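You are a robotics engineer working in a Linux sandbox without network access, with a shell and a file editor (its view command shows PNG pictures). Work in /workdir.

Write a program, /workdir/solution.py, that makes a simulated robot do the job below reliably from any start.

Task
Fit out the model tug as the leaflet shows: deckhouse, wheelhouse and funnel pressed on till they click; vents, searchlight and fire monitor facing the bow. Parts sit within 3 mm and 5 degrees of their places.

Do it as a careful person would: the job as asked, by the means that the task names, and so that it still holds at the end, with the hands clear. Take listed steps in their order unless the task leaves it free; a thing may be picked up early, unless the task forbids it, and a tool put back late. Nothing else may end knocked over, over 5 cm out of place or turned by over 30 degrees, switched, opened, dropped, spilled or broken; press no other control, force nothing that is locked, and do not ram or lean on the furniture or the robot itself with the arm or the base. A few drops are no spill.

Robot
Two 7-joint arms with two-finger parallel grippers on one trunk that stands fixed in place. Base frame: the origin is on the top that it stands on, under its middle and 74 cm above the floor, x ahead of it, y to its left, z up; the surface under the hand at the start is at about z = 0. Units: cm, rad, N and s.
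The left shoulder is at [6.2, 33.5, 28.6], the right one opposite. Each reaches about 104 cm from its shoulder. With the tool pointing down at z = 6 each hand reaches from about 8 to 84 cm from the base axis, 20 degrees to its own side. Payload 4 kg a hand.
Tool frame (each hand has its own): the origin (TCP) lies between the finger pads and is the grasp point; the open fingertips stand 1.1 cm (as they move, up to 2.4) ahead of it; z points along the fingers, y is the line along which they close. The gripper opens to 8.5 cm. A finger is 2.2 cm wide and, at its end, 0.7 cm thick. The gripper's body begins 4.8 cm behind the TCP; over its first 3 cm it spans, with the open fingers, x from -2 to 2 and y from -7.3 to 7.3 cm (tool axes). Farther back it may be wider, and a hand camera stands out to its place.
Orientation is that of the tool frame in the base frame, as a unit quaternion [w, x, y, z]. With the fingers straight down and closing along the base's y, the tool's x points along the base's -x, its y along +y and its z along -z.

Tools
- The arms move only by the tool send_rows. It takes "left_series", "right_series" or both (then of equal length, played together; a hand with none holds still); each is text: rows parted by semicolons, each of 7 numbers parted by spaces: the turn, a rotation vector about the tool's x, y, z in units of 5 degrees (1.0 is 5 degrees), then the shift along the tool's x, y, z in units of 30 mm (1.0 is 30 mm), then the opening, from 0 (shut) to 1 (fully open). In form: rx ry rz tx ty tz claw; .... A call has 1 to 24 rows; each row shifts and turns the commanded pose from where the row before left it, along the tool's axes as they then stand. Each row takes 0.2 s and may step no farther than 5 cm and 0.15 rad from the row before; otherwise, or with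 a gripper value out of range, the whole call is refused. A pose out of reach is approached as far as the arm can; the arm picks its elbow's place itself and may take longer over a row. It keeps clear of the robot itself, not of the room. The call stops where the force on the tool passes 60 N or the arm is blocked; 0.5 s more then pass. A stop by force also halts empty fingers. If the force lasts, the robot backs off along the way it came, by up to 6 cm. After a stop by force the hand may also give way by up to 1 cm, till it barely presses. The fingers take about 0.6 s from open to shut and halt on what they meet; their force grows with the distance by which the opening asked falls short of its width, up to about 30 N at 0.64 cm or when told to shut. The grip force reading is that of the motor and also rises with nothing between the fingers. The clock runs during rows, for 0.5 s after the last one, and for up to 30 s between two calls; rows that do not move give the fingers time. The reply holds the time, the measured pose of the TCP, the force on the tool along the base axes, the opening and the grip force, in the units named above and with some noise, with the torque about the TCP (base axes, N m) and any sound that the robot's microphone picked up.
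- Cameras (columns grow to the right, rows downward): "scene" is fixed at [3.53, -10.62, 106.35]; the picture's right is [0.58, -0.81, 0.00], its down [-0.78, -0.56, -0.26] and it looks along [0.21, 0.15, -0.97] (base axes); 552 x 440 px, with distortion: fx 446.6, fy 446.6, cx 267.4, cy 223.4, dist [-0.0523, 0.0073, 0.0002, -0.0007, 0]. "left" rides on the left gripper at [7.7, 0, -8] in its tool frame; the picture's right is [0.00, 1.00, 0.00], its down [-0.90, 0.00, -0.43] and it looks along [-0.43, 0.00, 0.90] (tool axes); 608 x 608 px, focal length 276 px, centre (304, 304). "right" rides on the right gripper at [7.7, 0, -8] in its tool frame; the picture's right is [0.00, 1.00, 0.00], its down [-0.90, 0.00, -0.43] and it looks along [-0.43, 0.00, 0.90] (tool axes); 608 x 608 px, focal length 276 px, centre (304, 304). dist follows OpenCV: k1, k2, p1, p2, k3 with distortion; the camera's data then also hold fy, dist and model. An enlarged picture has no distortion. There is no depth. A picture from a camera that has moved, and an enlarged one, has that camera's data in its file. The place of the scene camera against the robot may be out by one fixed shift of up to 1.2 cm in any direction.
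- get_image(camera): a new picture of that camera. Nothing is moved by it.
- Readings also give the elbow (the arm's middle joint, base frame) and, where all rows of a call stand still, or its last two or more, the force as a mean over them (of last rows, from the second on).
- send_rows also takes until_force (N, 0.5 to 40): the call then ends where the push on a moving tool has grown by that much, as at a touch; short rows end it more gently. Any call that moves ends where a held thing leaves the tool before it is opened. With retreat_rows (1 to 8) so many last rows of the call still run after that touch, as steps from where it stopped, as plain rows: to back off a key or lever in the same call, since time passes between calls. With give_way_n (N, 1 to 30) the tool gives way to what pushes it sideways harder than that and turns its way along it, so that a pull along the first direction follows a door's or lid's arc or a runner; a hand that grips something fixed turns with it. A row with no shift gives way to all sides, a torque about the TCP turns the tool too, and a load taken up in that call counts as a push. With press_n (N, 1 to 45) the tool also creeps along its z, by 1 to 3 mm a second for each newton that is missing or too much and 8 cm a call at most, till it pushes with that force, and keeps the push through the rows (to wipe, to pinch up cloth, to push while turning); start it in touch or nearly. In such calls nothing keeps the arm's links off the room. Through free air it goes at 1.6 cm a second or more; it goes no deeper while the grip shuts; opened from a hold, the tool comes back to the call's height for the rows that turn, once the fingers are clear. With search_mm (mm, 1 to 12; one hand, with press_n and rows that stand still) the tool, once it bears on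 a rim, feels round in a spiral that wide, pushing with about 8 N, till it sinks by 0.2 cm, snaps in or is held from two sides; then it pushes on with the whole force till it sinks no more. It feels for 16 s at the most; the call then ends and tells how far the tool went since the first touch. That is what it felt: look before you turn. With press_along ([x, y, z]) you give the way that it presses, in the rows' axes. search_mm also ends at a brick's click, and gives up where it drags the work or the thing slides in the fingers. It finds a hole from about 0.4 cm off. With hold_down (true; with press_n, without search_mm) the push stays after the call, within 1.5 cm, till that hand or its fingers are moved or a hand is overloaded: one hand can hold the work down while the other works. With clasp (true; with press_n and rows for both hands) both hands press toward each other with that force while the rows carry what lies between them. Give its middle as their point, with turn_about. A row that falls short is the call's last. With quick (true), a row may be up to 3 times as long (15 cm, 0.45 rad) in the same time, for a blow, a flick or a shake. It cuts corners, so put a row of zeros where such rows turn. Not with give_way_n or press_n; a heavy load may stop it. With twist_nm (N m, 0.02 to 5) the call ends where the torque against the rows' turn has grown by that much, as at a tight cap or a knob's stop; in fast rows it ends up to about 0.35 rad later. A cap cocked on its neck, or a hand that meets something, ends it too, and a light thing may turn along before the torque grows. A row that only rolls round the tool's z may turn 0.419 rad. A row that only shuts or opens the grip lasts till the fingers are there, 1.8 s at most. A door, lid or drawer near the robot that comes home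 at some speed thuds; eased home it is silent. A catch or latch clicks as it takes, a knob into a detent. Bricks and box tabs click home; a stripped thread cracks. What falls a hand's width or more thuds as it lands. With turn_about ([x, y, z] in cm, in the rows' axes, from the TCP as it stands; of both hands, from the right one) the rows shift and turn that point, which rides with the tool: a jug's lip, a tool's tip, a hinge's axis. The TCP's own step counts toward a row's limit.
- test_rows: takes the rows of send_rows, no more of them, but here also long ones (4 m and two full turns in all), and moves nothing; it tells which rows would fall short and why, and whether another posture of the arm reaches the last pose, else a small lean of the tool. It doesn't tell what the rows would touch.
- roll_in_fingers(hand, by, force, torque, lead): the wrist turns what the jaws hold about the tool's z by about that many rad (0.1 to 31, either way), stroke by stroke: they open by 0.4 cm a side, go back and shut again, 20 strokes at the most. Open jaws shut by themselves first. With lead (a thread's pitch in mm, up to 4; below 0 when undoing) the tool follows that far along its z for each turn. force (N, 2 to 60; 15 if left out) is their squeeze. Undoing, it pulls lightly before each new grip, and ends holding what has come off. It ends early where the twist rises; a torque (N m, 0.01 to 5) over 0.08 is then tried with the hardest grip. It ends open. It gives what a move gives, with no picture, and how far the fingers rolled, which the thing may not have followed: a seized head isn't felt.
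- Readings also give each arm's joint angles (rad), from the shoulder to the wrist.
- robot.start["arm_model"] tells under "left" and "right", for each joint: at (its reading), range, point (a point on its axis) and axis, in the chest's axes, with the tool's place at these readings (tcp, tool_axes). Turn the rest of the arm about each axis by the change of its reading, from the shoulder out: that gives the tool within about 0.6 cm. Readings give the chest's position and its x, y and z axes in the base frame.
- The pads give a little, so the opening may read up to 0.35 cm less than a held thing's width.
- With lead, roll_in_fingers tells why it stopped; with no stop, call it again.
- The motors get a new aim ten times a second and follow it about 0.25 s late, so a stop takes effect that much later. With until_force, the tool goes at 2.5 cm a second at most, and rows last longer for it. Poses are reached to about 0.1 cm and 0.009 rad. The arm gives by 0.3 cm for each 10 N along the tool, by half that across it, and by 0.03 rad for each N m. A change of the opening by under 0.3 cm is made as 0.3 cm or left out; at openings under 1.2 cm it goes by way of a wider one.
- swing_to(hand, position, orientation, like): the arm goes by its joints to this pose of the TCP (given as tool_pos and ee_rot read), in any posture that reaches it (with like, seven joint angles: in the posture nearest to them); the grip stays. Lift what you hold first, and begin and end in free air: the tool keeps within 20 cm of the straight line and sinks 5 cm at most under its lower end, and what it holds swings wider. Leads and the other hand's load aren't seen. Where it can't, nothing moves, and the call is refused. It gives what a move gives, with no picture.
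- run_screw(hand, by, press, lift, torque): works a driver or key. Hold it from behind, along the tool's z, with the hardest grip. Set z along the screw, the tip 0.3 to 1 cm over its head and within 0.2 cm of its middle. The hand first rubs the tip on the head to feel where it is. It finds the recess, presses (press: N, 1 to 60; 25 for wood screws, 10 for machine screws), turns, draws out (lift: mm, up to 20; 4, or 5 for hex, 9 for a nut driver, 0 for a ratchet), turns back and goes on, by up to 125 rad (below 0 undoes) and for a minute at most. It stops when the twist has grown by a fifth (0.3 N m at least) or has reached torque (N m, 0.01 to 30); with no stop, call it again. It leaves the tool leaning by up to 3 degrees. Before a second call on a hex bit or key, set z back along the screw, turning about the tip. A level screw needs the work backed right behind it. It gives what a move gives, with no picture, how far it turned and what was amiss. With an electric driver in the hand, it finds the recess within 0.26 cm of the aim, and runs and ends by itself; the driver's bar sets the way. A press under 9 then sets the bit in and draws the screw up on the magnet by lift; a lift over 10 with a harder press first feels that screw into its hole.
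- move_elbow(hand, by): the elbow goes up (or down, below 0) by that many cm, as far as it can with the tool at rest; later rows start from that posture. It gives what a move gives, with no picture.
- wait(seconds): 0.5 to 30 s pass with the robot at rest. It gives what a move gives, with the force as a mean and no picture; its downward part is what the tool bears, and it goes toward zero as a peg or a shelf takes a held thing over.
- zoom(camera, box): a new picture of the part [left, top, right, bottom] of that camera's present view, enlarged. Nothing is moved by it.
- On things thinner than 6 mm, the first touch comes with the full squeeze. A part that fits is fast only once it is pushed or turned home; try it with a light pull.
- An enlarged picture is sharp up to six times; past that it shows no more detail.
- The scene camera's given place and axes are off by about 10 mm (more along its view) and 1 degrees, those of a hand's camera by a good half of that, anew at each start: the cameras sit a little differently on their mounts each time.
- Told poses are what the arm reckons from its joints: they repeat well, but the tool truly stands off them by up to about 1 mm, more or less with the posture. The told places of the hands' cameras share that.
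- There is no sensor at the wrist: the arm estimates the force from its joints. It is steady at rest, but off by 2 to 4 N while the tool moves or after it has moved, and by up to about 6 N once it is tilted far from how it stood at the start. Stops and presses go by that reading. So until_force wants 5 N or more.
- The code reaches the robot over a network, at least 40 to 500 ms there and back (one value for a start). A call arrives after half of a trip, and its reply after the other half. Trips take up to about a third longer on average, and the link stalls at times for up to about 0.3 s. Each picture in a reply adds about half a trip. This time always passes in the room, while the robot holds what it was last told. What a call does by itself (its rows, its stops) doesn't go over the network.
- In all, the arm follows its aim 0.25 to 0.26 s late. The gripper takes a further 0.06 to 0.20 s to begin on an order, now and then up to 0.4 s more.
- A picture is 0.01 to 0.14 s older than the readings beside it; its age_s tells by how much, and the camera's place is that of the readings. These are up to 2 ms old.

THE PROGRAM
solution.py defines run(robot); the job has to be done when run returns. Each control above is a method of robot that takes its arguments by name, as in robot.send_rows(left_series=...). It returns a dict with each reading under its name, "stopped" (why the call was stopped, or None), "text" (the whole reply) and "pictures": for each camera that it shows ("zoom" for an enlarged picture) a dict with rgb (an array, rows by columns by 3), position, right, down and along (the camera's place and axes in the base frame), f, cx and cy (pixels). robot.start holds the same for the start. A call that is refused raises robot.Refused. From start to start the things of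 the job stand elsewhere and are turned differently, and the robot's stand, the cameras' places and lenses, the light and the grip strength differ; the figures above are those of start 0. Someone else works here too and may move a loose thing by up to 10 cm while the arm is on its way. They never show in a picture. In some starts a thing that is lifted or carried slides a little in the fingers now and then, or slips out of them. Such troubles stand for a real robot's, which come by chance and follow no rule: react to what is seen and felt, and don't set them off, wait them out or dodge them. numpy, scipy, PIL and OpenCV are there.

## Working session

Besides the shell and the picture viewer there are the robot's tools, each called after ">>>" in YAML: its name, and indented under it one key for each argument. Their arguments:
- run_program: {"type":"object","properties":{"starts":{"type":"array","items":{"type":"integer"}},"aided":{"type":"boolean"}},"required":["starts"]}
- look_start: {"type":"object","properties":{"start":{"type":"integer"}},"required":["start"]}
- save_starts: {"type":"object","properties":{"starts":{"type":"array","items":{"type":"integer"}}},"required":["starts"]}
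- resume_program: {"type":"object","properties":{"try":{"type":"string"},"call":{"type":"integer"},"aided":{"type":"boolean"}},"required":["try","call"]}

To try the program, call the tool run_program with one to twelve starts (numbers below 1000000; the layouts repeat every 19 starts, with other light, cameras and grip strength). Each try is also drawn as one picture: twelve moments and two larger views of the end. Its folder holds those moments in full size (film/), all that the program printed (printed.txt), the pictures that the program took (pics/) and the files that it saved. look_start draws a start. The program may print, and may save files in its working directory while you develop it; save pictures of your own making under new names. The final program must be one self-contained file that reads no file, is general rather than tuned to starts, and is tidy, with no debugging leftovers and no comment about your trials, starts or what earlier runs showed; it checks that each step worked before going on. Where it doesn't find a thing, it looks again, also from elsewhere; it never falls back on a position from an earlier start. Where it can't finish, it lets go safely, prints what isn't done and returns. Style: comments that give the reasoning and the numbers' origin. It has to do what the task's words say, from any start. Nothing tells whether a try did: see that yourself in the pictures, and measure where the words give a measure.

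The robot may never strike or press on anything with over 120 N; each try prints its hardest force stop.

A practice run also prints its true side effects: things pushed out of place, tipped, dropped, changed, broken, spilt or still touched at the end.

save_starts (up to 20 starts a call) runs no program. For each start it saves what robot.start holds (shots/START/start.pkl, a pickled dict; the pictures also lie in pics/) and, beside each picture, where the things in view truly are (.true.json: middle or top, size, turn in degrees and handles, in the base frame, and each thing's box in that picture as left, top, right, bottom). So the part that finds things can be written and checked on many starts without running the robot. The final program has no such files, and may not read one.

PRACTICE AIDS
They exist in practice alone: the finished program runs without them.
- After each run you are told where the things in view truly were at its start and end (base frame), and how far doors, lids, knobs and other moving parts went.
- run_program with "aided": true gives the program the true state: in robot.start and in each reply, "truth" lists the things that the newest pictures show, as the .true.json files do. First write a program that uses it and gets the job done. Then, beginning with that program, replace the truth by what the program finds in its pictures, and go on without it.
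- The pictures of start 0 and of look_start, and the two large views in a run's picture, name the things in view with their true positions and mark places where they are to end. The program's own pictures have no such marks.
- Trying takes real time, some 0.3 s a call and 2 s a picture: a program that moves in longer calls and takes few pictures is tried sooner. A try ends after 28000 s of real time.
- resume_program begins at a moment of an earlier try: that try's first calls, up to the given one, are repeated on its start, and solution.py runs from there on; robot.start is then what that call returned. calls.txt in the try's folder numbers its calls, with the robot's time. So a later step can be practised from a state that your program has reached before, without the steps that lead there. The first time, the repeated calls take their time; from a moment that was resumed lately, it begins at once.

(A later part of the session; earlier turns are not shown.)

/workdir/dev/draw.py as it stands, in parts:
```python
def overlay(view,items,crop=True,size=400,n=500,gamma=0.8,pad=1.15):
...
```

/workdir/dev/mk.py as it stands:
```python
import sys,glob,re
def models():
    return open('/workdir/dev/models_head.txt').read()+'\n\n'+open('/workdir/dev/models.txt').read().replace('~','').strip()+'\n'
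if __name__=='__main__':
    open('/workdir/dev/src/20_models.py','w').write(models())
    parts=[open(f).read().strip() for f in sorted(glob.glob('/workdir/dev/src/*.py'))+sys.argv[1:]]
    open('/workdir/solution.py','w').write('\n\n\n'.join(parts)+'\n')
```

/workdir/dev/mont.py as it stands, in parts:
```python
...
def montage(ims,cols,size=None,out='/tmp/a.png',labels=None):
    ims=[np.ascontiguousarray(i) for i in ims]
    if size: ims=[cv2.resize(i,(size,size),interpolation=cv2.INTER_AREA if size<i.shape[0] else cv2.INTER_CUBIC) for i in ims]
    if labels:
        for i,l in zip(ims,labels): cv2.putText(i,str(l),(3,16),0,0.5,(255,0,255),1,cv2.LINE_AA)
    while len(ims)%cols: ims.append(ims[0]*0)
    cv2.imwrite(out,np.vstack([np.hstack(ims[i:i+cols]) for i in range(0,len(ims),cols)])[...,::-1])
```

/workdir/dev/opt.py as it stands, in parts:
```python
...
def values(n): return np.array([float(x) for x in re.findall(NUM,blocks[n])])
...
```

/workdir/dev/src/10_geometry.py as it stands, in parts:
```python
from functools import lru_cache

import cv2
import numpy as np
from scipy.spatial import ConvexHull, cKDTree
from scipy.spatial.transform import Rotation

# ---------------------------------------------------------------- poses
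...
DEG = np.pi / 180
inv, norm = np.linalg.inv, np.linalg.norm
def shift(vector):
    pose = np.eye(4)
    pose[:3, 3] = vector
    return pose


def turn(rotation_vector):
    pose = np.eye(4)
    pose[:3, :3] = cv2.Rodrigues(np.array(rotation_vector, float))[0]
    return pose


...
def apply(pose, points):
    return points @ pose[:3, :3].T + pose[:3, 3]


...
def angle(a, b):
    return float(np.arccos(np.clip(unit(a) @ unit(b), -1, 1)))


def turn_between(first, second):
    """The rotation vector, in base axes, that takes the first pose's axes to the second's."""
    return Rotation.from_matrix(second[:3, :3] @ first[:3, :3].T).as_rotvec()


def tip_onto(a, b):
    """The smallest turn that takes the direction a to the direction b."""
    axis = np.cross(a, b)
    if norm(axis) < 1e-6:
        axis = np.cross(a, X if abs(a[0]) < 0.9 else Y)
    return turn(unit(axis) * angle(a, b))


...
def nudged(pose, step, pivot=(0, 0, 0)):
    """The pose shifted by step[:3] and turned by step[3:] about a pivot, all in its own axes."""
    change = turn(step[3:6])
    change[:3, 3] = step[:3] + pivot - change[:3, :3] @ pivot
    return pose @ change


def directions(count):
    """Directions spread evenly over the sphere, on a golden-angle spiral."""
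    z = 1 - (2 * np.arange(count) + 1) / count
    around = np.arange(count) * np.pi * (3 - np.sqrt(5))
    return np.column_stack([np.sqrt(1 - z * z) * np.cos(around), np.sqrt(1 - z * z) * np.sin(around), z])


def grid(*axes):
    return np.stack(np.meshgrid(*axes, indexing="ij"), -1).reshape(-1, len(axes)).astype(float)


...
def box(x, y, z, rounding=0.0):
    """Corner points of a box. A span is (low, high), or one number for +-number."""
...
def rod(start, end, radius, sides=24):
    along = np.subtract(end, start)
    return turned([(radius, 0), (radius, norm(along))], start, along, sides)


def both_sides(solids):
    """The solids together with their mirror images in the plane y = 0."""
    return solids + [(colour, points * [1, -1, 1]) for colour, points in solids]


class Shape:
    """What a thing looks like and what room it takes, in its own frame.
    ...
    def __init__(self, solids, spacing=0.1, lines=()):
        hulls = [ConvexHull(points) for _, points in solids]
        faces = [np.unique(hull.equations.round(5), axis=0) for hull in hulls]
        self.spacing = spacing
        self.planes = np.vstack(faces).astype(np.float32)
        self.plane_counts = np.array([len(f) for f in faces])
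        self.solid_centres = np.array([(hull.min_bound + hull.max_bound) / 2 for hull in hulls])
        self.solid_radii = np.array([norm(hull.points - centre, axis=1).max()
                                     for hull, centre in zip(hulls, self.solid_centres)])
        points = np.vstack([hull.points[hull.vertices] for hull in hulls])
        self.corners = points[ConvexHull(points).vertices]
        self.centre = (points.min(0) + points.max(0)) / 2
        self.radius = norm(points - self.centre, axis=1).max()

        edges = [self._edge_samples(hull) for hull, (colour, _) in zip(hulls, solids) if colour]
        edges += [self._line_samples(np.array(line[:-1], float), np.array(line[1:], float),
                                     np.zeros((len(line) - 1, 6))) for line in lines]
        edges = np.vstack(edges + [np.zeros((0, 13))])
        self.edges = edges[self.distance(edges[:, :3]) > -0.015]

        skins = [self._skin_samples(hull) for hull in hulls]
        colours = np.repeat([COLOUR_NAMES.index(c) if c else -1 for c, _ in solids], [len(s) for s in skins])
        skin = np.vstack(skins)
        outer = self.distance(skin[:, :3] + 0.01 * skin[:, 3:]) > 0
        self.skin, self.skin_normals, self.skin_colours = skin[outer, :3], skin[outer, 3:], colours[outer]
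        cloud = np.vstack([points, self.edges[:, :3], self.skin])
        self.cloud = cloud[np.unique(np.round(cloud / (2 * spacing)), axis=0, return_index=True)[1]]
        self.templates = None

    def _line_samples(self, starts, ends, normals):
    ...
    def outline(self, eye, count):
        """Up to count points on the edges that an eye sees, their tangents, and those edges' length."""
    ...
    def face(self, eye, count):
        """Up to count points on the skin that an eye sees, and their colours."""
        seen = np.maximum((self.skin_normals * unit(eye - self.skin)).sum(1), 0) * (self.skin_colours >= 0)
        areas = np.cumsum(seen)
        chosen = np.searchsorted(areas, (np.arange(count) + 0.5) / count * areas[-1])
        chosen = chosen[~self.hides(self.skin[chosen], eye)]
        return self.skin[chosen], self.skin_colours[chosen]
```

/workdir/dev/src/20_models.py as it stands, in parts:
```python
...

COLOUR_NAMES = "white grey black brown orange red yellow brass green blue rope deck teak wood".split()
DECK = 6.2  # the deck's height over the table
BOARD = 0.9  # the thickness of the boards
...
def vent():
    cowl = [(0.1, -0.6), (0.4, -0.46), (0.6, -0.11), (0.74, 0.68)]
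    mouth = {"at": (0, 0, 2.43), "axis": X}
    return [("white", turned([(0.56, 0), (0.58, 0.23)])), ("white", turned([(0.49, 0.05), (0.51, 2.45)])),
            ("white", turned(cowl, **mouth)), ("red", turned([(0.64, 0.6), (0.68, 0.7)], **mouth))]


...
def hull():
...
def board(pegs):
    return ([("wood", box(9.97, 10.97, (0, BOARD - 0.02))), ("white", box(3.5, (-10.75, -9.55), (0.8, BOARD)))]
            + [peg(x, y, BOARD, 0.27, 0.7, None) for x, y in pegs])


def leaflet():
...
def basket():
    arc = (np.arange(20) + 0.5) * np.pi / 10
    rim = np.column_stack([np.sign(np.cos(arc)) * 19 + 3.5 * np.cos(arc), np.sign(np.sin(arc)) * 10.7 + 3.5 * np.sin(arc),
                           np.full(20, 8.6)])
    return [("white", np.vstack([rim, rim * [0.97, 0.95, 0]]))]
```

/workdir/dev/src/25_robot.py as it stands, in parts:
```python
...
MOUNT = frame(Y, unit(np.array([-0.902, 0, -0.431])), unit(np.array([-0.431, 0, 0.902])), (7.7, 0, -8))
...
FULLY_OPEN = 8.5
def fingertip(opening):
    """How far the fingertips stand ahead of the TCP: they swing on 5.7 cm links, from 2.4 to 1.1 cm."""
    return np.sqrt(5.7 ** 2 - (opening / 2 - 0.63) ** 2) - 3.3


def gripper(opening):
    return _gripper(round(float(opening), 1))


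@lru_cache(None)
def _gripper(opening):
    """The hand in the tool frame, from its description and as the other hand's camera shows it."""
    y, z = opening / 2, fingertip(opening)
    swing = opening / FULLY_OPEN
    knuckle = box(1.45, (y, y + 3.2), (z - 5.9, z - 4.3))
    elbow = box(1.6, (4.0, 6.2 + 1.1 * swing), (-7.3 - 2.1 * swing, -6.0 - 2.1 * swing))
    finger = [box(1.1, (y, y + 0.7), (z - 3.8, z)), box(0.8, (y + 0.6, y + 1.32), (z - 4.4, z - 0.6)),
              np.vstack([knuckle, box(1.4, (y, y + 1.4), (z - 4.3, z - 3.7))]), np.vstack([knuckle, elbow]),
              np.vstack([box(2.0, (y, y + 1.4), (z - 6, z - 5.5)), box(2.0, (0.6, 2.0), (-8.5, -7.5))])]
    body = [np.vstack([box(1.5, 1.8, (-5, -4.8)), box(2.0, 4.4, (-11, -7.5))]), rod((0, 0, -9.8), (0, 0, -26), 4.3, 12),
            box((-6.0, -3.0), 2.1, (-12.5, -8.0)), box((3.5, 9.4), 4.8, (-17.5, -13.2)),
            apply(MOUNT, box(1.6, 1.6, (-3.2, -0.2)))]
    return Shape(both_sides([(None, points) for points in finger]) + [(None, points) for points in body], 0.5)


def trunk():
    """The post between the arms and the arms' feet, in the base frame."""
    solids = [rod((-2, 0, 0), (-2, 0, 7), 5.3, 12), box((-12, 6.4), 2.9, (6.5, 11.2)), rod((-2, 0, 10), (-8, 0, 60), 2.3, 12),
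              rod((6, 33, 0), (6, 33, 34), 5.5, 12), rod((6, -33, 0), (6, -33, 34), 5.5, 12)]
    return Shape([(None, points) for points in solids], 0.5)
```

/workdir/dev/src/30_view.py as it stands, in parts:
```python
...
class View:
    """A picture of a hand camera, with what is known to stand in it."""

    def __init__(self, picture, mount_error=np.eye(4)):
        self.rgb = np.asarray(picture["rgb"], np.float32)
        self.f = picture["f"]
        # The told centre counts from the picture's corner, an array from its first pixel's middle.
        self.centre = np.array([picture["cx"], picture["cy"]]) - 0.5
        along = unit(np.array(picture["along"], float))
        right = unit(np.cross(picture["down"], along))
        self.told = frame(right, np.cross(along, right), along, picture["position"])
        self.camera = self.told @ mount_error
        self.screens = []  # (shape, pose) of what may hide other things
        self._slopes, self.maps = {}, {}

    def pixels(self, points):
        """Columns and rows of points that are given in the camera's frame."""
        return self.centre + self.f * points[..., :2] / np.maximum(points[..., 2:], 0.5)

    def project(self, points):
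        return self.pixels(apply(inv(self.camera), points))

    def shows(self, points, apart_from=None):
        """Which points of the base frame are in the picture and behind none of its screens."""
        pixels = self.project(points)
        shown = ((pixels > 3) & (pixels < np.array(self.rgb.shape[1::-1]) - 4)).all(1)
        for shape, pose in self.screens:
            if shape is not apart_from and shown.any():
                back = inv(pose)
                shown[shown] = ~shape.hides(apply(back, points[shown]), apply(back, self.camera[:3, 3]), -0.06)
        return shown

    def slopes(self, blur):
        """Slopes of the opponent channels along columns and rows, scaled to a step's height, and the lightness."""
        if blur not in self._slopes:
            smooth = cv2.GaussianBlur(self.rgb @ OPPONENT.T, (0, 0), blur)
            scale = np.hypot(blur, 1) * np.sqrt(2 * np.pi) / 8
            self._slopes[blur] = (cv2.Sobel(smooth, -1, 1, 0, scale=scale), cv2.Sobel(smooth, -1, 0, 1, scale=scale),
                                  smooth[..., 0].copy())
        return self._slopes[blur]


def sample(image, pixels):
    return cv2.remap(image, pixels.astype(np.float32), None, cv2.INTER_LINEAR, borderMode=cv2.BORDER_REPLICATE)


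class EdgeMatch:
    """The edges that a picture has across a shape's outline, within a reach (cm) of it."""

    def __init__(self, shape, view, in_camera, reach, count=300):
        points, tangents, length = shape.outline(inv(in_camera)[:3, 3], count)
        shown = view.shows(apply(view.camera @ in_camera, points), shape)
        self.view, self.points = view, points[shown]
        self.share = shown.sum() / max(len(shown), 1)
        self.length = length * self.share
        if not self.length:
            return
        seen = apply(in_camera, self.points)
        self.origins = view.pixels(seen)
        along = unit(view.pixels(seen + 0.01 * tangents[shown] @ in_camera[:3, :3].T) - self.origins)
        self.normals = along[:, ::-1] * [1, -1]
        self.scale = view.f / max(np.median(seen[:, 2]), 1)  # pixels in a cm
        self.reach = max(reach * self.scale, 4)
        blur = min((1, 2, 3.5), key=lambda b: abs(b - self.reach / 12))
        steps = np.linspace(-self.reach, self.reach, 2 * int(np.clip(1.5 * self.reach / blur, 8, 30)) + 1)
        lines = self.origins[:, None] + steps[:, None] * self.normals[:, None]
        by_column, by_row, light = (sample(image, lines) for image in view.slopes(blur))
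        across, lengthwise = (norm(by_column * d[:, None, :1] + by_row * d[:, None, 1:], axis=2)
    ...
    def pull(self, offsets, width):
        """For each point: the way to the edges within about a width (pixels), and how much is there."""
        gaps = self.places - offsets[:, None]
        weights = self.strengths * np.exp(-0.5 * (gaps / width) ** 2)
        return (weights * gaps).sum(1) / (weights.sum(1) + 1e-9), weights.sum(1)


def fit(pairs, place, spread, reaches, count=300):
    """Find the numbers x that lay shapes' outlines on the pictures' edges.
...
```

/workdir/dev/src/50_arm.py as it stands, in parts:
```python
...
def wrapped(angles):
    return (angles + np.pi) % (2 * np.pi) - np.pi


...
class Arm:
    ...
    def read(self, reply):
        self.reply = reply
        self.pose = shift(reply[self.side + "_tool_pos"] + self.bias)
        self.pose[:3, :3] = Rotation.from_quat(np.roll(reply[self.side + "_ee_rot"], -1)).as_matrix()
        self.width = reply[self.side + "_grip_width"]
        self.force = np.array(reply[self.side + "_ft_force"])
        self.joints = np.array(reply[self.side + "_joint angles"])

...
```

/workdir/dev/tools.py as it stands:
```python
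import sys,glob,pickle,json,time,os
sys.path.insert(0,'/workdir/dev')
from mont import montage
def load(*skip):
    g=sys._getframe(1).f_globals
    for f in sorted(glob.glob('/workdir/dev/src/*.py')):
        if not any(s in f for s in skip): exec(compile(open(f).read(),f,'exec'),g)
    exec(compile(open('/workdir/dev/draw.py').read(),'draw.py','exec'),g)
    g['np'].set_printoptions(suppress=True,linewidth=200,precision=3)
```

```bash
cd /workdir/dev; python3 - <<'E'
import re
s=open('src/10_geometry.py').read()
s=s.replace("""import numpy as np
from scipy.spatial import""","""import numpy as np
from numpy.lib.stride_tricks import sliding_window_view
from scipy.sparse import csr_matrix
from scipy.spatial import""")
s=s.replace("from functools import lru_cache","from functools import cached_property, lru_cache")
s=s.replace("""        points = np.vstack([hull.points[hull.vertices] for hull in hulls])
""","""        self.solids = [hull.points[hull.vertices] for hull in hulls]
        points = np.vstack(self.solids)
""")
s=s.replace("        self.templates = None\n","")
s=s.replace('''that an eye sees, and their colours."""''','''that an eye sees, their colours, and the area that it sees."""''')
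s=s.replace("""        return self.skin[chosen], self.skin_colours[chosen]
""","""        return self.skin[chosen], self.skin_colours[chosen], areas[-1] * self.spacing ** 2 * len(chosen) / count

    @cached_property
    def templates(self):
        \"\"\"For each of the VIEWPOINTS, rows of point, tangent, colour (-1 for an edge) and weight.\"\"\"
        templates = np.zeros((len(VIEWPOINTS), 96, 8), np.float32)
        for rows, viewpoint in zip(templates, VIEWPOINTS):
            eye = self.centre + 60 * viewpoint
            edges, tangents, length = self.outline(eye, 64)
            skin, colours, area = self.face(eye, 32)
            rows[:, :3], rows[:, 6] = self.centre, -1
            rows[:len(edges), :6], rows[:len(edges), 7] = np.hstack([edges, tangents]), length / max(len(edges), 1)
            rows = rows[64:64 + len(skin)]
            rows[:, :3], rows[:, 6], rows[:, 7] = skin, colours, area / max(len(skin), 1)
        # On average an outline weighs 1 and the colours half that; a side that shows more weighs more.
        templates[:, :64, 7] /= templates[:, :64, 7].sum(1).mean()
        templates[:, 64:, 7] /= templates[:, 64:, 7].sum(1).mean() * 2
        return templates
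""")
s=s.replace('''def grid(*axes):''','''VIEWPOINTS = directions(120)


def grid(*axes):''')
open('src/10_geometry.py','w').write(s)

s=open('models_head.txt').read()
s=s.replace('''COLOUR_NAMES = "white grey black brown orange red yellow brass green blue rope deck teak wood".split()
''','''# How red and how yellow a colour is for its lightness, how far off that may be, and the range of
# its lightness as a share of the picture's.
COLOURS = {"white": (0.03, 0.05, 0.2, 0.4, 9), "grey": (0.06, 0.11, 0.17, 0.4, 9), "black": (0, 0.05, 0.35, 0.01, 0.5),
           "brown": (0.38, 0.4, 0.2, 0.1, 1.3), "orange": (0.7, 0.65, 0.35, 0.1, 9), "red": (1.05, 0.62, 0.58, 0.05, 9),
           "yellow": (0.35, 0.76, 0.28, 0.1, 9), "brass": (0.35, 0.72, 0.3, 0.05, 9), "green": (-0.5, 0.16, 0.33, 0.05, 9),
           "blue": (-0.18, -0.52, 0.42, 0.05, 9), "rope": (0.16, 0.3, 0.2, 0.2, 9), "deck": (-0.3, 0.05, 0.16, 0.1, 9),
           "wood": (0.17, 0.32, 0.15, 0.3, 9)}
COLOUR_NAMES = list(COLOURS)
''')
open('models_head.txt','w').write(s)

s=open('src/30_view.py').read()
s=s.replace('''    def __init__(self, picture, mount_error=np.eye(4)):
        self.rgb = np.asarray(picture["rgb"], np.float32)
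''','''    def __init__(self, picture, opening):
        self.rgb = np.asarray(picture["rgb"], np.float32)
        self.lightness = np.percentile(self.rgb[::8, ::8].mean(2), 75)
''')
s=s.replace('''        self.camera = self.told @ mount_error
        self.screens = []  # (shape, pose) of what may hide other things
        self._slopes, self.maps = {}, {}
''','''        self.camera = self.told
        self.hand = (gripper(opening), self.told @ inv(MOUNT))
        self._slopes = {}
        self.stage([])

    def stage(self, things):
        """Name the things, each a shape and its pose, that may hide others."""
        self.screens = [self.hand] + things
        self._covered = None

    def covered(self):
        """A mask of the pixels that the staged things account for."""
        if self._covered is None:
            self._covered = np.zeros(self.rgb.shape[:2], np.uint8)
            for shape, pose in self.screens:
                for solid in shape.solids:
                    seen = apply(inv(self.camera) @ pose, solid)
                    if seen[:, 2].max() > 1:
                        cv2.fillConvexPoly(self._covered, cv2.convexHull(self.pixels(seen).astype(np.int32)), 1)
            self._covered[[0, -1]] = self._covered[:, [0, -1]] = 1
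            self._covered = cv2.dilate(self._covered, np.ones((7, 7), np.uint8))
        return self._covered
''')
s=s.replace('''        return self._slopes[blur]

''','''        return self._slopes[blur]

    @cached_property
    def edges(self):
        """The picture's edge pixels, their directions and their strengths from 0 to 1."""
        by_column, by_row, light = self.slopes(1)
        ridges = cv2.Canny((8 * by_column).astype(np.int16), (8 * by_row).astype(np.int16), 30, 50, L2gradient=True)
        rows, columns = np.nonzero(ridges)
        doubled = ((by_column[rows, columns] + 1j * by_row[rows, columns]) ** 2).sum(1)
        contrast = np.abs(doubled) / (0.08 * (light[rows, columns] + 20)) ** 2
        along = np.angle(-doubled) / 2
        return np.column_stack([columns, rows]), np.column_stack([np.cos(along), np.sin(along)]), contrast / (1 + contrast)

    @cached_property
    def tints(self):
        """For each pixel the three numbers by which COLOURS tells colours apart."""
        red, green, blue = cv2.split(cv2.GaussianBlur(self.rgb, (0, 0), 0.8) / np.float32(self.lightness))
        light = (red + green + blue) / 3
        return cv2.merge([(red - green) / (light + 0.1), ((red + green) / 2 - blue) / (light + 0.1), light + 0.01])

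    def has_colour(self, pixels, colours):
        """How well, from 0 to 1, rows of pixels agree with colours."""
        redness, yellowness, light = np.moveaxis(sample(self.tints, pixels), -1, 0)
        red, yellow, tolerance, darkest, lightest = np.moveaxis(np.array(list(COLOURS.values()), np.float32)[colours], -1, 0)
        off = ((redness - red) ** 2 + (yellowness - yellow) ** 2) / tolerance ** 2
        return 1 / (1 + off ** 3 + (darkest / light) ** 6 + (light / lightest) ** 6)

''',1)
open('src/30_view.py','w').write(s)
E
cat > src/40_search.py <<'E'
# ---------------------------------------------------------------- finding things
# Views are redrawn as a camera at the same place would see them looking straight down. In such a
# chart a thing that slides over the table keeps its look, so one template serves for many places.

EDGE_WAYS = 8


def from_above(rays, tangents):
    """For rays from the camera: how far they run per cm down, and which way their tangents lie in a chart."""
    runs = rays[..., :2] / np.maximum(-rays[..., 2:], 0.2 * norm(rays, axis=-1, keepdims=True))
    along = tangents[..., :2] + runs * tangents[..., 2:]
    return runs, np.arctan2(along[..., 1], along[..., 0]) / np.pi * EDGE_WAYS


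def chart(view, corner, size, step, colours):
    """Layers of evidence for edges of each direction and for some colours: above 0 for, below 0 against.

    The cell (i, j) is where rays run by (corner + (i, j)) * step per cm down. Covered cells tell nothing.
    """
    axes = view.camera[:3, :3]
    pixels, along, strengths = view.edges
    runs, ways = from_above((pixels - view.centre) / view.f @ axes.T[:2] + axes.T[2], along @ axes.T[:2])
    cells = np.round(runs / step).astype(int) - corner
    inside = ((cells >= 0) & (cells < size)).all(1) & (view.covered()[pixels[:, 1], pixels[:, 0]] == 0)
    cells, ways, strengths = cells[inside], ways[inside], strengths[inside]
    layers = np.zeros((EDGE_WAYS + len(colours), *size), np.float32)
    for way in np.round(ways) + [[-1], [0], [1]]:
        np.maximum.at(layers, (way.astype(int) % EDGE_WAYS, *cells.T), strengths * np.clip(1.5 - abs(way - ways), 0, 1))

    rays = np.pad((grid(range(3 * size[0]), range(3 * size[1])) / 3 - 1 / 3 + corner) * step, ((0, 0), (0, 1)), constant_values=-1)
    pixels = view.pixels(10 * rays @ axes).reshape(3 * size[0], 3 * size[1], 2)
    for layer, agreement in zip(layers[EDGE_WAYS:], view.has_colour(pixels, colours[:, None, None])):
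        layer[:] = cv2.dilate(agreement, None)[1::3, 1::3]
    for layer in layers:
        np.maximum(layer, 0.55 * cv2.dilate(layer, None), out=layer)
    # What is found all around is no evidence: edges in a clutter, or white on a grey table.
    layers[:EDGE_WAYS] -= 0.3 + 0.4 * layers[:EDGE_WAYS].mean(0)
    layers[EDGE_WAYS:] -= np.maximum(layers[EDGE_WAYS:].mean((1, 2), keepdims=True), 0.5)
    return layers * (1 - sample(view.covered(), pixels[1::3, 1::3]))


def slide(shape, views, poses, cell, span):
    """Each pose slid over the table, by up to span cells, to where it suits the views best; and its score."""
    turns, centres = poses[:, :3, :3].astype(np.float32), poses[:, :3, :3] @ shape.centre + poses[:, :3, 3]
    colours = np.unique(shape.skin_colours[shape.skin_colours >= 0])
    scores = 0
    for view in views:
        eye = view.camera[:3, 3]
        templates = shape.templates[(((eye - centres)[:, None] @ turns)[:, 0] @ VIEWPOINTS.T).argmax(1)]
        runs, ways = from_above(templates[..., :3] @ turns.swapaxes(1, 2) + (poses[:, None, :3, 3] - eye).astype(np.float32),
                                templates[..., 3:6] @ turns.swapaxes(1, 2))
        layer = np.where(templates[..., 6] < 0, np.round(ways).astype(int) % EDGE_WAYS,
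                         EDGE_WAYS + np.searchsorted(colours, templates[..., 6]))
        step = cell / (eye[2] - centres[:, 2].mean())
        cells = np.round(runs / step).astype(int).reshape(-1, 2).T
        corner = cells.min(1)
        layers = chart(view, corner - span, cells.max(1) - corner + 2 * span + 1, step, colours)
        windows = sliding_window_view(layers, (2 * span + 1,) * 2, axis=(1, 2))
        used, columns = np.unique(np.ravel_multi_index((layer.ravel(), *(cells - corner[:, None])), windows.shape[:3]),
                                  return_inverse=True)
        weights = csr_matrix((templates[..., 7].ravel(), columns, np.arange(len(poses) + 1) * layer.shape[1]))
        scores = scores + weights @ windows[np.unravel_index(used, windows.shape[:3])].reshape(len(used), -1)
    poses = poses.copy()
    poses[:, :2, 3] += cell * grid(*[range(-span, span + 1)] * 2)[scores.argmax(1)]
    return poses, scores.max(1) / len(views)


def likely_spots(shape, views, middle, reach, count):
    """The places within a reach of the middle where the views show most edges and most of the shape's colours."""
    cell = 0.4
    span = int(reach / cell)
    colours, shares = np.unique(shape.skin_colours[shape.skin_colours >= 0], return_counts=True)
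    weights = np.append(np.full(EDGE_WAYS, 0.5), shares / shares.sum() * (colours > COLOUR_NAMES.index("black")))
    evidence = 0
    for view in views:
        eye = view.camera[:3, 3]
        layers = chart(view, np.round((middle - eye)[:2] / cell).astype(int) - span, [2 * span + 1] * 2,
                       cell / (eye - middle)[2], colours)
        layers = np.where(layers == 0, 0, layers - np.median(layers.min(1), axis=1)[:, None, None]).clip(0)
        evidence = evidence + np.sqrt(cv2.GaussianBlur(np.tensordot(weights, layers, 1), (0, 0), 0.45 * shape.radius / cell))
    places = middle + np.pad(cell * grid(*[range(-span, span + 1)] * 2), ((0, 0), (0, 1)))
    evidence, spots = evidence.ravel(), []
    for _ in range(count):
        spots.append(places[evidence.argmax()])
        evidence[norm(places - spots[-1], axis=1) < 0.6 * shape.radius + 1.3] = -1
    return spots


def resting(shape, turns, spot, levels):
    """Poses with these turns that have their centre over a spot and their lowest point on each of the levels."""
    poses = np.tile(np.eye(4), (len(levels), len(turns), 1, 1))
    poses[..., :3, :3] = turns
    poses[..., :2, 3] = spot[:2] - (turns @ shape.centre)[:, :2]
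    poses[..., 2, 3] = np.array(levels)[:, None] - (turns[:, 2] @ shape.corners.T).min(1)
    return poses.reshape(-1, 4, 4)


def distinct(shape, poses, scores, apart, count):
    """The best poses, leaving out those whose points lie within a distance of a better one's."""
    marks = (shape.centre + 0.7 * shape.radius * np.eye(3)) @ poses[:, :3, :3].swapaxes(1, 2) + poses[:, None, :3, 3]
    scores, best = scores.copy(), []
    while len(best) < count and scores.max() > -9:
        best.append(scores.argmax())
        scores[norm(marks - marks[best[-1]], axis=2).max(1) < apart] = -9
    return poses[best]


def headings(count):
    return Rotation.from_rotvec(np.outer(np.arange(count) * 2 * np.pi / count, Z)).as_matrix()


ANY_TURN = np.vstack([headings(16) @ tip_onto(up, Z)[:3, :3] for up in [Z, *directions(70)]])
SMALL_TURNS = np.vstack([np.zeros(3), directions(14)])


def search(shape, views, spot, levels, count):
    """The likeliest few poses of a loose part that lies anyhow near a spot, from coarse to fine."""
    cell = shape.radius / 8
    poses, scores = slide(shape, views, resting(shape, ANY_TURN, spot, levels), cell, 7)
    for swing, kept in ((0.2, 40), (0.12, 24), (0.07, 12)):
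        best = distinct(shape, poses, scores, 2 * cell, kept)
        cell = max(0.6 * cell, 0.06)
        turns = Rotation.from_rotvec(swing * SMALL_TURNS).as_matrix()
        poses = np.vstack([resting(shape, turns @ pose[:3, :3], apply(pose, shape.centre), levels) for pose in best])
        poses, scores = slide(shape, views, poses, cell, 2)
    return distinct(shape, poses, scores, 0.4 * shape.radius, count), scores.max()


def support(shape, views, pose):
    """How well views bear out a pose: a score to compare poses by, and the shares of outline and colours found."""
    lengths, areas = np.full(2, 1e-9), np.full(2, 1e-9)
    for view in views:
        match = EdgeMatch(shape, view, inv(view.camera) @ pose, 0.15)
        if match.length:
            found = match.pull(np.zeros(len(match.points)), max(0.05 * match.scale, 1.3))[1]
            lengths += match.length * np.array([np.minimum(found, 1).mean(), 1])
        points, colours, area = shape.face(apply(inv(pose), view.camera[:3, 3]), 300)
        shown = view.shows(apply(pose, points), shape)
        if shown.any():
            agreement = view.has_colour(view.project(apply(pose, points[shown]))[None], colours[shown])
            areas += area * shown.mean() * np.array([agreement.mean(), 1])
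    score = (lengths @ [1, -0.4] + areas @ [1, -0.7] * 2) / len(views)
    return score, lengths[0] / (lengths[1] + 1e-3), areas[0] / (areas[1] + 1e-3)


def settle(shape, views, pose, spread, reaches):
    """The pose near a given one in which a shape's outline lies on the views' edges."""
    def place(x):
        return [inv(view.camera) @ nudged(pose, x, shape.centre) for view in views]

    return nudged(pose, fit([(shape, view) for view in views], place, spread, reaches), shape.centre)
E
python3 mk.py
cat > sv.py <<'E'
from tools import *
load()
def data(k): return pickle.load(open(f'/workdir/data/survey{k}.pkl','rb'))
def tr(D,n): return [t for t in D['truth'] if n in t['name']]
def tpose(t): return shift([*t['centre'][:2],0])@turn(Z*t['yaw']*DEG)
def views(D,side,tags,E=np.eye(4)):
    out=[]
    px=np.vstack([s['rgb'][::8,::8].reshape(-1,3) for s in D['S'] if s['side']==side and s['tag']=='survey']).astype('f4'); m=px.mean(1); ok=(m>np.median(m))&(np.ptp(px,axis=1)<.22*m)
    white=np.median(px[ok]/m[ok,None],0)
    for s in D['S']:
        if s['side']==side and s['tag'] in tags:
            v=View(dict(s,rgb=s['rgb']/white),s['w']); v.camera=v.told@E; out.append(v)
    return out
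N=dict(deckhouse='white deckhouse',windlass='windlass',winch='winch',lifeboat='lifeboat',flagstaff='flagstaff',vent='vent',funnel='funnel',wheelhouse='brown wheel',roof='roof',monitor='monitor',searchlight='searchlight',mast='mast')
s,l=hull(); H=Shape(s,.15,l); s,l=leaflet(); LF=Shape(s,.6,l); BK=Shape(basket(),.6); TR=trunk()
BD={'left':Shape(board([(0,.2),(6.2,.2),(6.6,-6.3)]),.3),'right':Shape(board([(-6.2,0),(0,0),(6.2,0)]),.3)}
E
cat > s1.py <<'E'
from sv import *
C=pickle.load(open('cal19.pkl','rb'))
SH={n:Shape(globals()[n]()) for n in N}
t0=time.time(); [s.templates for s in SH.values()]; print('templates',time.time()-t0)
order={'left':'funnel winch deckhouse lifeboat flagstaff vent vent'.split(),'right':'wheelhouse windlass monitor mast roof searchlight'.split()}
ims=[];labels=[]
for k in map(int,sys.argv[1:]):
    D=data(k)
    for side,sg in (('left',1),('right',-1)):
        V=views(D,side,('survey',),C[k,side][0])
        things=[(H,C[k,side][1]),(LF,tpose(tr(D,'leaflet')[0])),(TR,np.eye(4))]
        for n in order[side]:
            sh=SH[n]; t0=time.time()
            for v in V: v.stage(things)
            spots=likely_spots(sh,V,np.array([32,27.*sg,1.8]),24,6); t1=time.time()
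            res=[search(sh,V,s,[0,BOARD],3) for s in spots]; t2=time.time()
            i=np.argmax([r[1] for r in res])
            P=[settle(sh,V,p,[.2,.2,.2,.1,.1,.1],[.3,.2]) for p in res[i][0]]
            sup=[support(sh,V,p) for p in P]; j=np.argmax([s[0] for s in sup]); p=P[j]
            c=apply(p,sh.centre); t=min(tr(D,N[n]),key=lambda t:norm(c-t['centre']))
            print(k,n,i,np.array([r[1] for r in res]).round(2),np.array([s[0] for s in sup]).round(1),np.array(sup[j][1:]).round(2),(c-t['centre']).round(1),round(angle(p[:3,2],Z)/DEG),t['tilt'],round(wrapped(np.arctan2(p[1,0],p[0,0])-t['yaw']*DEG)/DEG),f'{t1-t0:.1f} {t2-t1:.1f} {time.time()-t2:.1f}')
            things=things+[(sh if n!='vent' else Shape(vent()),p)]
E
OMP_NUM_THREADS=1 python3 s1.py 5
```

```text
templates 1.1275677680969238
5 funnel 2 [-0.15 -0.08  0.58  0.57 -0.12 -0.2 ] [0. 0. 0.] [0. 0.] [-0.   0.1  0.1] 89 90 0 0.7 3.3 0.0
5 winch 1 [0.05 0.49 0.06 0.02 0.08 0.07] [0. 0. 0.] [0. 0.] [-0.   0.   0.1] 3 0 0 0.1 3.3 0.1
5 deckhouse 3 [0.08 0.17 0.03 0.62 0.09 0.05] [0.] [0. 0.] [-0.   0.1  0.1] 2 0 -1 0.2 5.1 0.1
5 lifeboat 5 [ 0.   -0.05  0.01 -0.03 -0.13  0.15] [0. 0. 0.] [0. 0.] [14.9 24.3 -0.9] 140 0 50 0.2 4.3 0.0
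5 flagstaff 1 [0.09 0.12 0.12 0.06 0.12 0.1 ] [0. 0. 0.] [0. 0.] [16.2 27.5 -2.1] 80 0 5 0.2 4.7 0.1
5 vent 2 [0.03 0.25 0.36 0.02 0.02 0.2 ] [0. 0. 0.] [0. 0.] [-0.  0. -0.] 1 0 3 0.2 4.4 0.1
5 vent 1 [0.03 0.25 0.02 0.02 0.2  0.18] [0. 0. 0.] [0. 0.] [ 3.  11.3  0.3] 90 86 177 0.2 4.4 0.1
5 wheelhouse 2 [ 0.42 -0.17  0.43 -0.13 -0.14 -0.09] [11.8  5.8] [0.71 0.77] [0.1 0.  0. ] 1 0 0 0.6 4.1 0.1
5 windlass 0 [ 0.33 -0.21 -0.22  0.25 -0.22 -0.19] [5.4 2.4 2.3] [0.68 0.75] [ 0.1 -0.1 -1. ] 176 0 -180 0.2 3.5 0.2
5 monitor 0 [ 0.4  -0.12 -0.12 -0.19 -0.18 -0.2 ] [ 3.7  0.7 -0.1] [0.67 0.94] [ 0.1 -0.   0. ] 2 0 -1 0.1 3.8 0.1
5 mast 2 [ 0.55 -0.12  0.6   0.01 -0.06  0.14] [14.3 14.5 13.8] [0.72 0.8 ] [0.1 0.1 0.1] 93 93 2 0.2 3.6 0.2
5 roof 5 [ 0.48  0.   -0.03  0.49  0.    0.49] [19.  14.9 15.2] [0.82 0.97] [0.2 0.1 0. ] 18 17 0 0.2 4.1 0.2
5 searchlight 0 [ 0.29 -0.09 -0.13 -0.28  0.   -0.3 ] [ 2.4 -0.5] [0.57 0.8 ] [ 0.1 -0.   0.1] 1 0 1 0.1 3.8 0.1
```

```bash
cd /workdir/dev; python3 - <<'E'
s=open('src/25_robot.py').read()
a=s.index('def gripper(opening):'); b=s.index('def trunk')
s=s[:a]+'''@lru_cache(None)
def gripper(opening, whole=True):
    """The hand, or its fingers alone, in the tool frame: from its description and as the other hand's camera shows it."""
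    y, z = opening / 2, fingertip(opening)
    swing = opening / FULLY_OPEN
    knuckle = box(1.45, (y, y + 3.2), (z - 5.9, z - 4.3))
    elbow = box(1.6, (4.0, 6.2 + 1.1 * swing), (-7.3 - 2.1 * swing, -6.0 - 2.1 * swing))
    finger = [box(1.1, (y, y + 0.7), (z - 3.8, z)), box(0.8, (y + 0.6, y + 1.32), (z - 4.4, z - 0.6)),
              np.vstack([knuckle, box(1.4, (y, y + 1.4), (z - 4.3, z - 3.7))]), np.vstack([knuckle, elbow]),
              np.vstack([box(2.0, (y, y + 1.4), (z - 6, z - 5.5)), box(2.0, (0.6, 2.0), (-8.5, -7.5))])]
    body = [np.vstack([box(1.5, 1.8, (-5, -4.8)), box(2.0, 4.4, (-11, -7.5))]), rod((0, 0, -9.8), (0, 0, -26), 4.3, 12),
            box((-6.0, -3.0), 2.1, (-12.5, -8.0)), box((3.5, 9.4), 4.8, (-17.5, -13.2)),
            apply(MOUNT, box(1.6, 1.6, (-3.2, -0.2)))]
    return Shape(both_sides([(None, points) for points in finger]) + [(None, points) for points in body if whole], 0.5)


'''+s[b:]
open('src/25_robot.py','w').write(s)
s=open('src/30_view.py').read()
s=s.replace("(gripper(opening), self.told","(gripper(round(opening, 1), whole=False), self.told")
open('src/30_view.py','w').write(s)
s=open('src/40_search.py').read()
s=s.replace('''def support(shape''','''def search_upright(shape, views, spot):
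    """The likeliest two poses of a big thing that stands on the table within about its own radius of a spot."""
    cell, swing = shape.radius / 16, 2 * np.pi / 90
    poses, scores = slide(shape, views, resting(shape, headings(90), spot, [0]), cell, 18)
    for kept in (8, 4):
        best = distinct(shape, poses, scores, 3 * cell, kept)
        cell, swing = 0.6 * cell, 0.5 * swing
        turns = Rotation.from_rotvec(np.outer(swing * np.arange(-2, 3), Z)).as_matrix()
        poses = np.vstack([resting(shape, turns @ pose[:3, :3], apply(pose, shape.centre), [0]) for pose in best])
        poses, scores = slide(shape, views, poses, cell, 5)
    return distinct(shape, poses, scores, 0.4 * shape.radius, 2), scores.max()


def support(shape''')
open('src/40_search.py','w').write(s)
E
cat > s2.py <<'E'
from sv import *
C=pickle.load(open('cal19.pkl','rb')); out={}
for k in map(int,sys.argv[1:]):
    D=data(k); line=f'{k} '; t0=time.time()
    V=views(D,'left',('survey',))
    P,sc=search_upright(H,V,np.array([28,0,0.])); t=tpose(tr(D,'hull')[0])
    def err(p,t): return f'{(p-t)[:2,3].round(1)} {turn_between(t,p)[2]/DEG:.0f}'
    line+=f'hull {sc:.2f} {err(P[0],t)} | '
    for side,sg in (('left',1),('right',-1)):
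        V=views(D,side,('survey',),C[k,side][0])
        for v in V: v.stage([(H,C[k,side][1]),(TR,np.eye(4))])
        for nm,sh,spot,key in (('board',BD[side],(32,28*sg,0),'deckhouse board' if sg>0 else 'wheelhouse board'),('leaf',LF,(58,0,0),'leaflet'),('basket',BK,(42,58,0),None))[:3 if sg>0 else 1]:
            P,sc=search_upright(sh,V,np.array(spot,float))
            P=[settle(sh,V,p,[.5,.5,.01,.001,.001,.03],[.8,.5,.3]) for p in P]; sup=[support(sh,V,p) for p in P]; j=np.argmax([s[0] for s in sup])
            out[k,side,nm]=P[j]
            line+=f'{nm} {sc:.2f} {j} {sup[0][0]:.0f}/{sup[1][0]:.0f} {sup[j][1]:.2f} {sup[j][2]:.2f} {err(P[j],tpose(tr(D,key)[0]) if key else np.eye(4))} | '
    print(line,f'{time.time()-t0:.0f}s')
pickle.dump(out,open('furn.pkl','wb'))
E
OMP_NUM_THREADS=1 python3 s2.py $(seq 0 18)
```

```text
0 hull 0.95 [ 0.  -0.5] 1 | board 0.77 0 153/125 0.73 0.84 [-0.  -0.1] -0 | leaf 0.16 0 185/125 0.09 0.93 [-7.6 24.9] 2 | basket 0.24 0 -71/-87 0.51 0.59 [41. 54.] 0 | board 0.69 0 226/182 0.82 0.92 [0.1 0. ] 0 |  5s
1 hull 1.01 [0.2 0.7] 2 | board 0.73 0 162/136 0.77 0.85 [-0.1  0.1] -0 | leaf 0.14 1 137/161 0.06 0.89 [-11.6  28.2] -37 | basket 0.26 0 -60/-84 0.58 0.59 [45.9 54.2] 0 | board 0.71 0 201/179 0.84 0.89 [-0.1  0.1] -0 |  3s
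2 hull 1.21 [-0.1 -1. ] -1 | board 0.72 0 199/184 0.77 0.89 [0.  0.1] -0 | leaf 0.19 1 75/112 0.11 0.91 [-3.9 24.5] 6 | basket 0.25 0 -48/-59 0.36 0.63 [46.1 54.3] 0 | board 0.77 0 235/192 0.77 0.94 [-0. -0.] -0 |  4sTraceback (most recent call last):
  File "/workdir/dev/s2.py", line 16, in <module>
    line+=f'{nm} {sc:.2f} {j} {sup[0][0]:.0f}/{sup[1][0]:.0f} {sup[j][1]:.2f} {sup[j][2]:.2f} {err(P[j],tpose(tr(D,key)[0]) if key else np.eye(4))} | '
                                               ~~~^^^
IndexError: list index out of range
```

```bash
cd /workdir/dev; cat > /tmp/t.py <<'E'
import sys; sys.path.insert(0,'/workdir/dev')
from sv import *
C=pickle.load(open('cal19.pkl','rb'))
D=data(0); ims=[]
T=tpose(tr(D,'leaflet')[0])
for side in ('left','right'):
    V=views(D,side,('wide',),C[0,side][0])
    for v in V[1:]:
        ims.append(overlay(v,[(LF,T),(BK,shift([40.9,54.1,0])),(BD[side],tpose(tr(D,'deckhouse board' if side=='left' else 'wheelhouse board')[0]))],False,608,2500))
        v.stage([(TR,np.eye(4))]); m=v.covered(); e=cv2.Canny(m*255,10,20)>0; ims[-1][e[::-1,::-1]]=(255,0,0)
montage(ims,3)
E
OMP_NUM_THREADS=1 python3 /tmp/t.py
```

```text
(no output)
```

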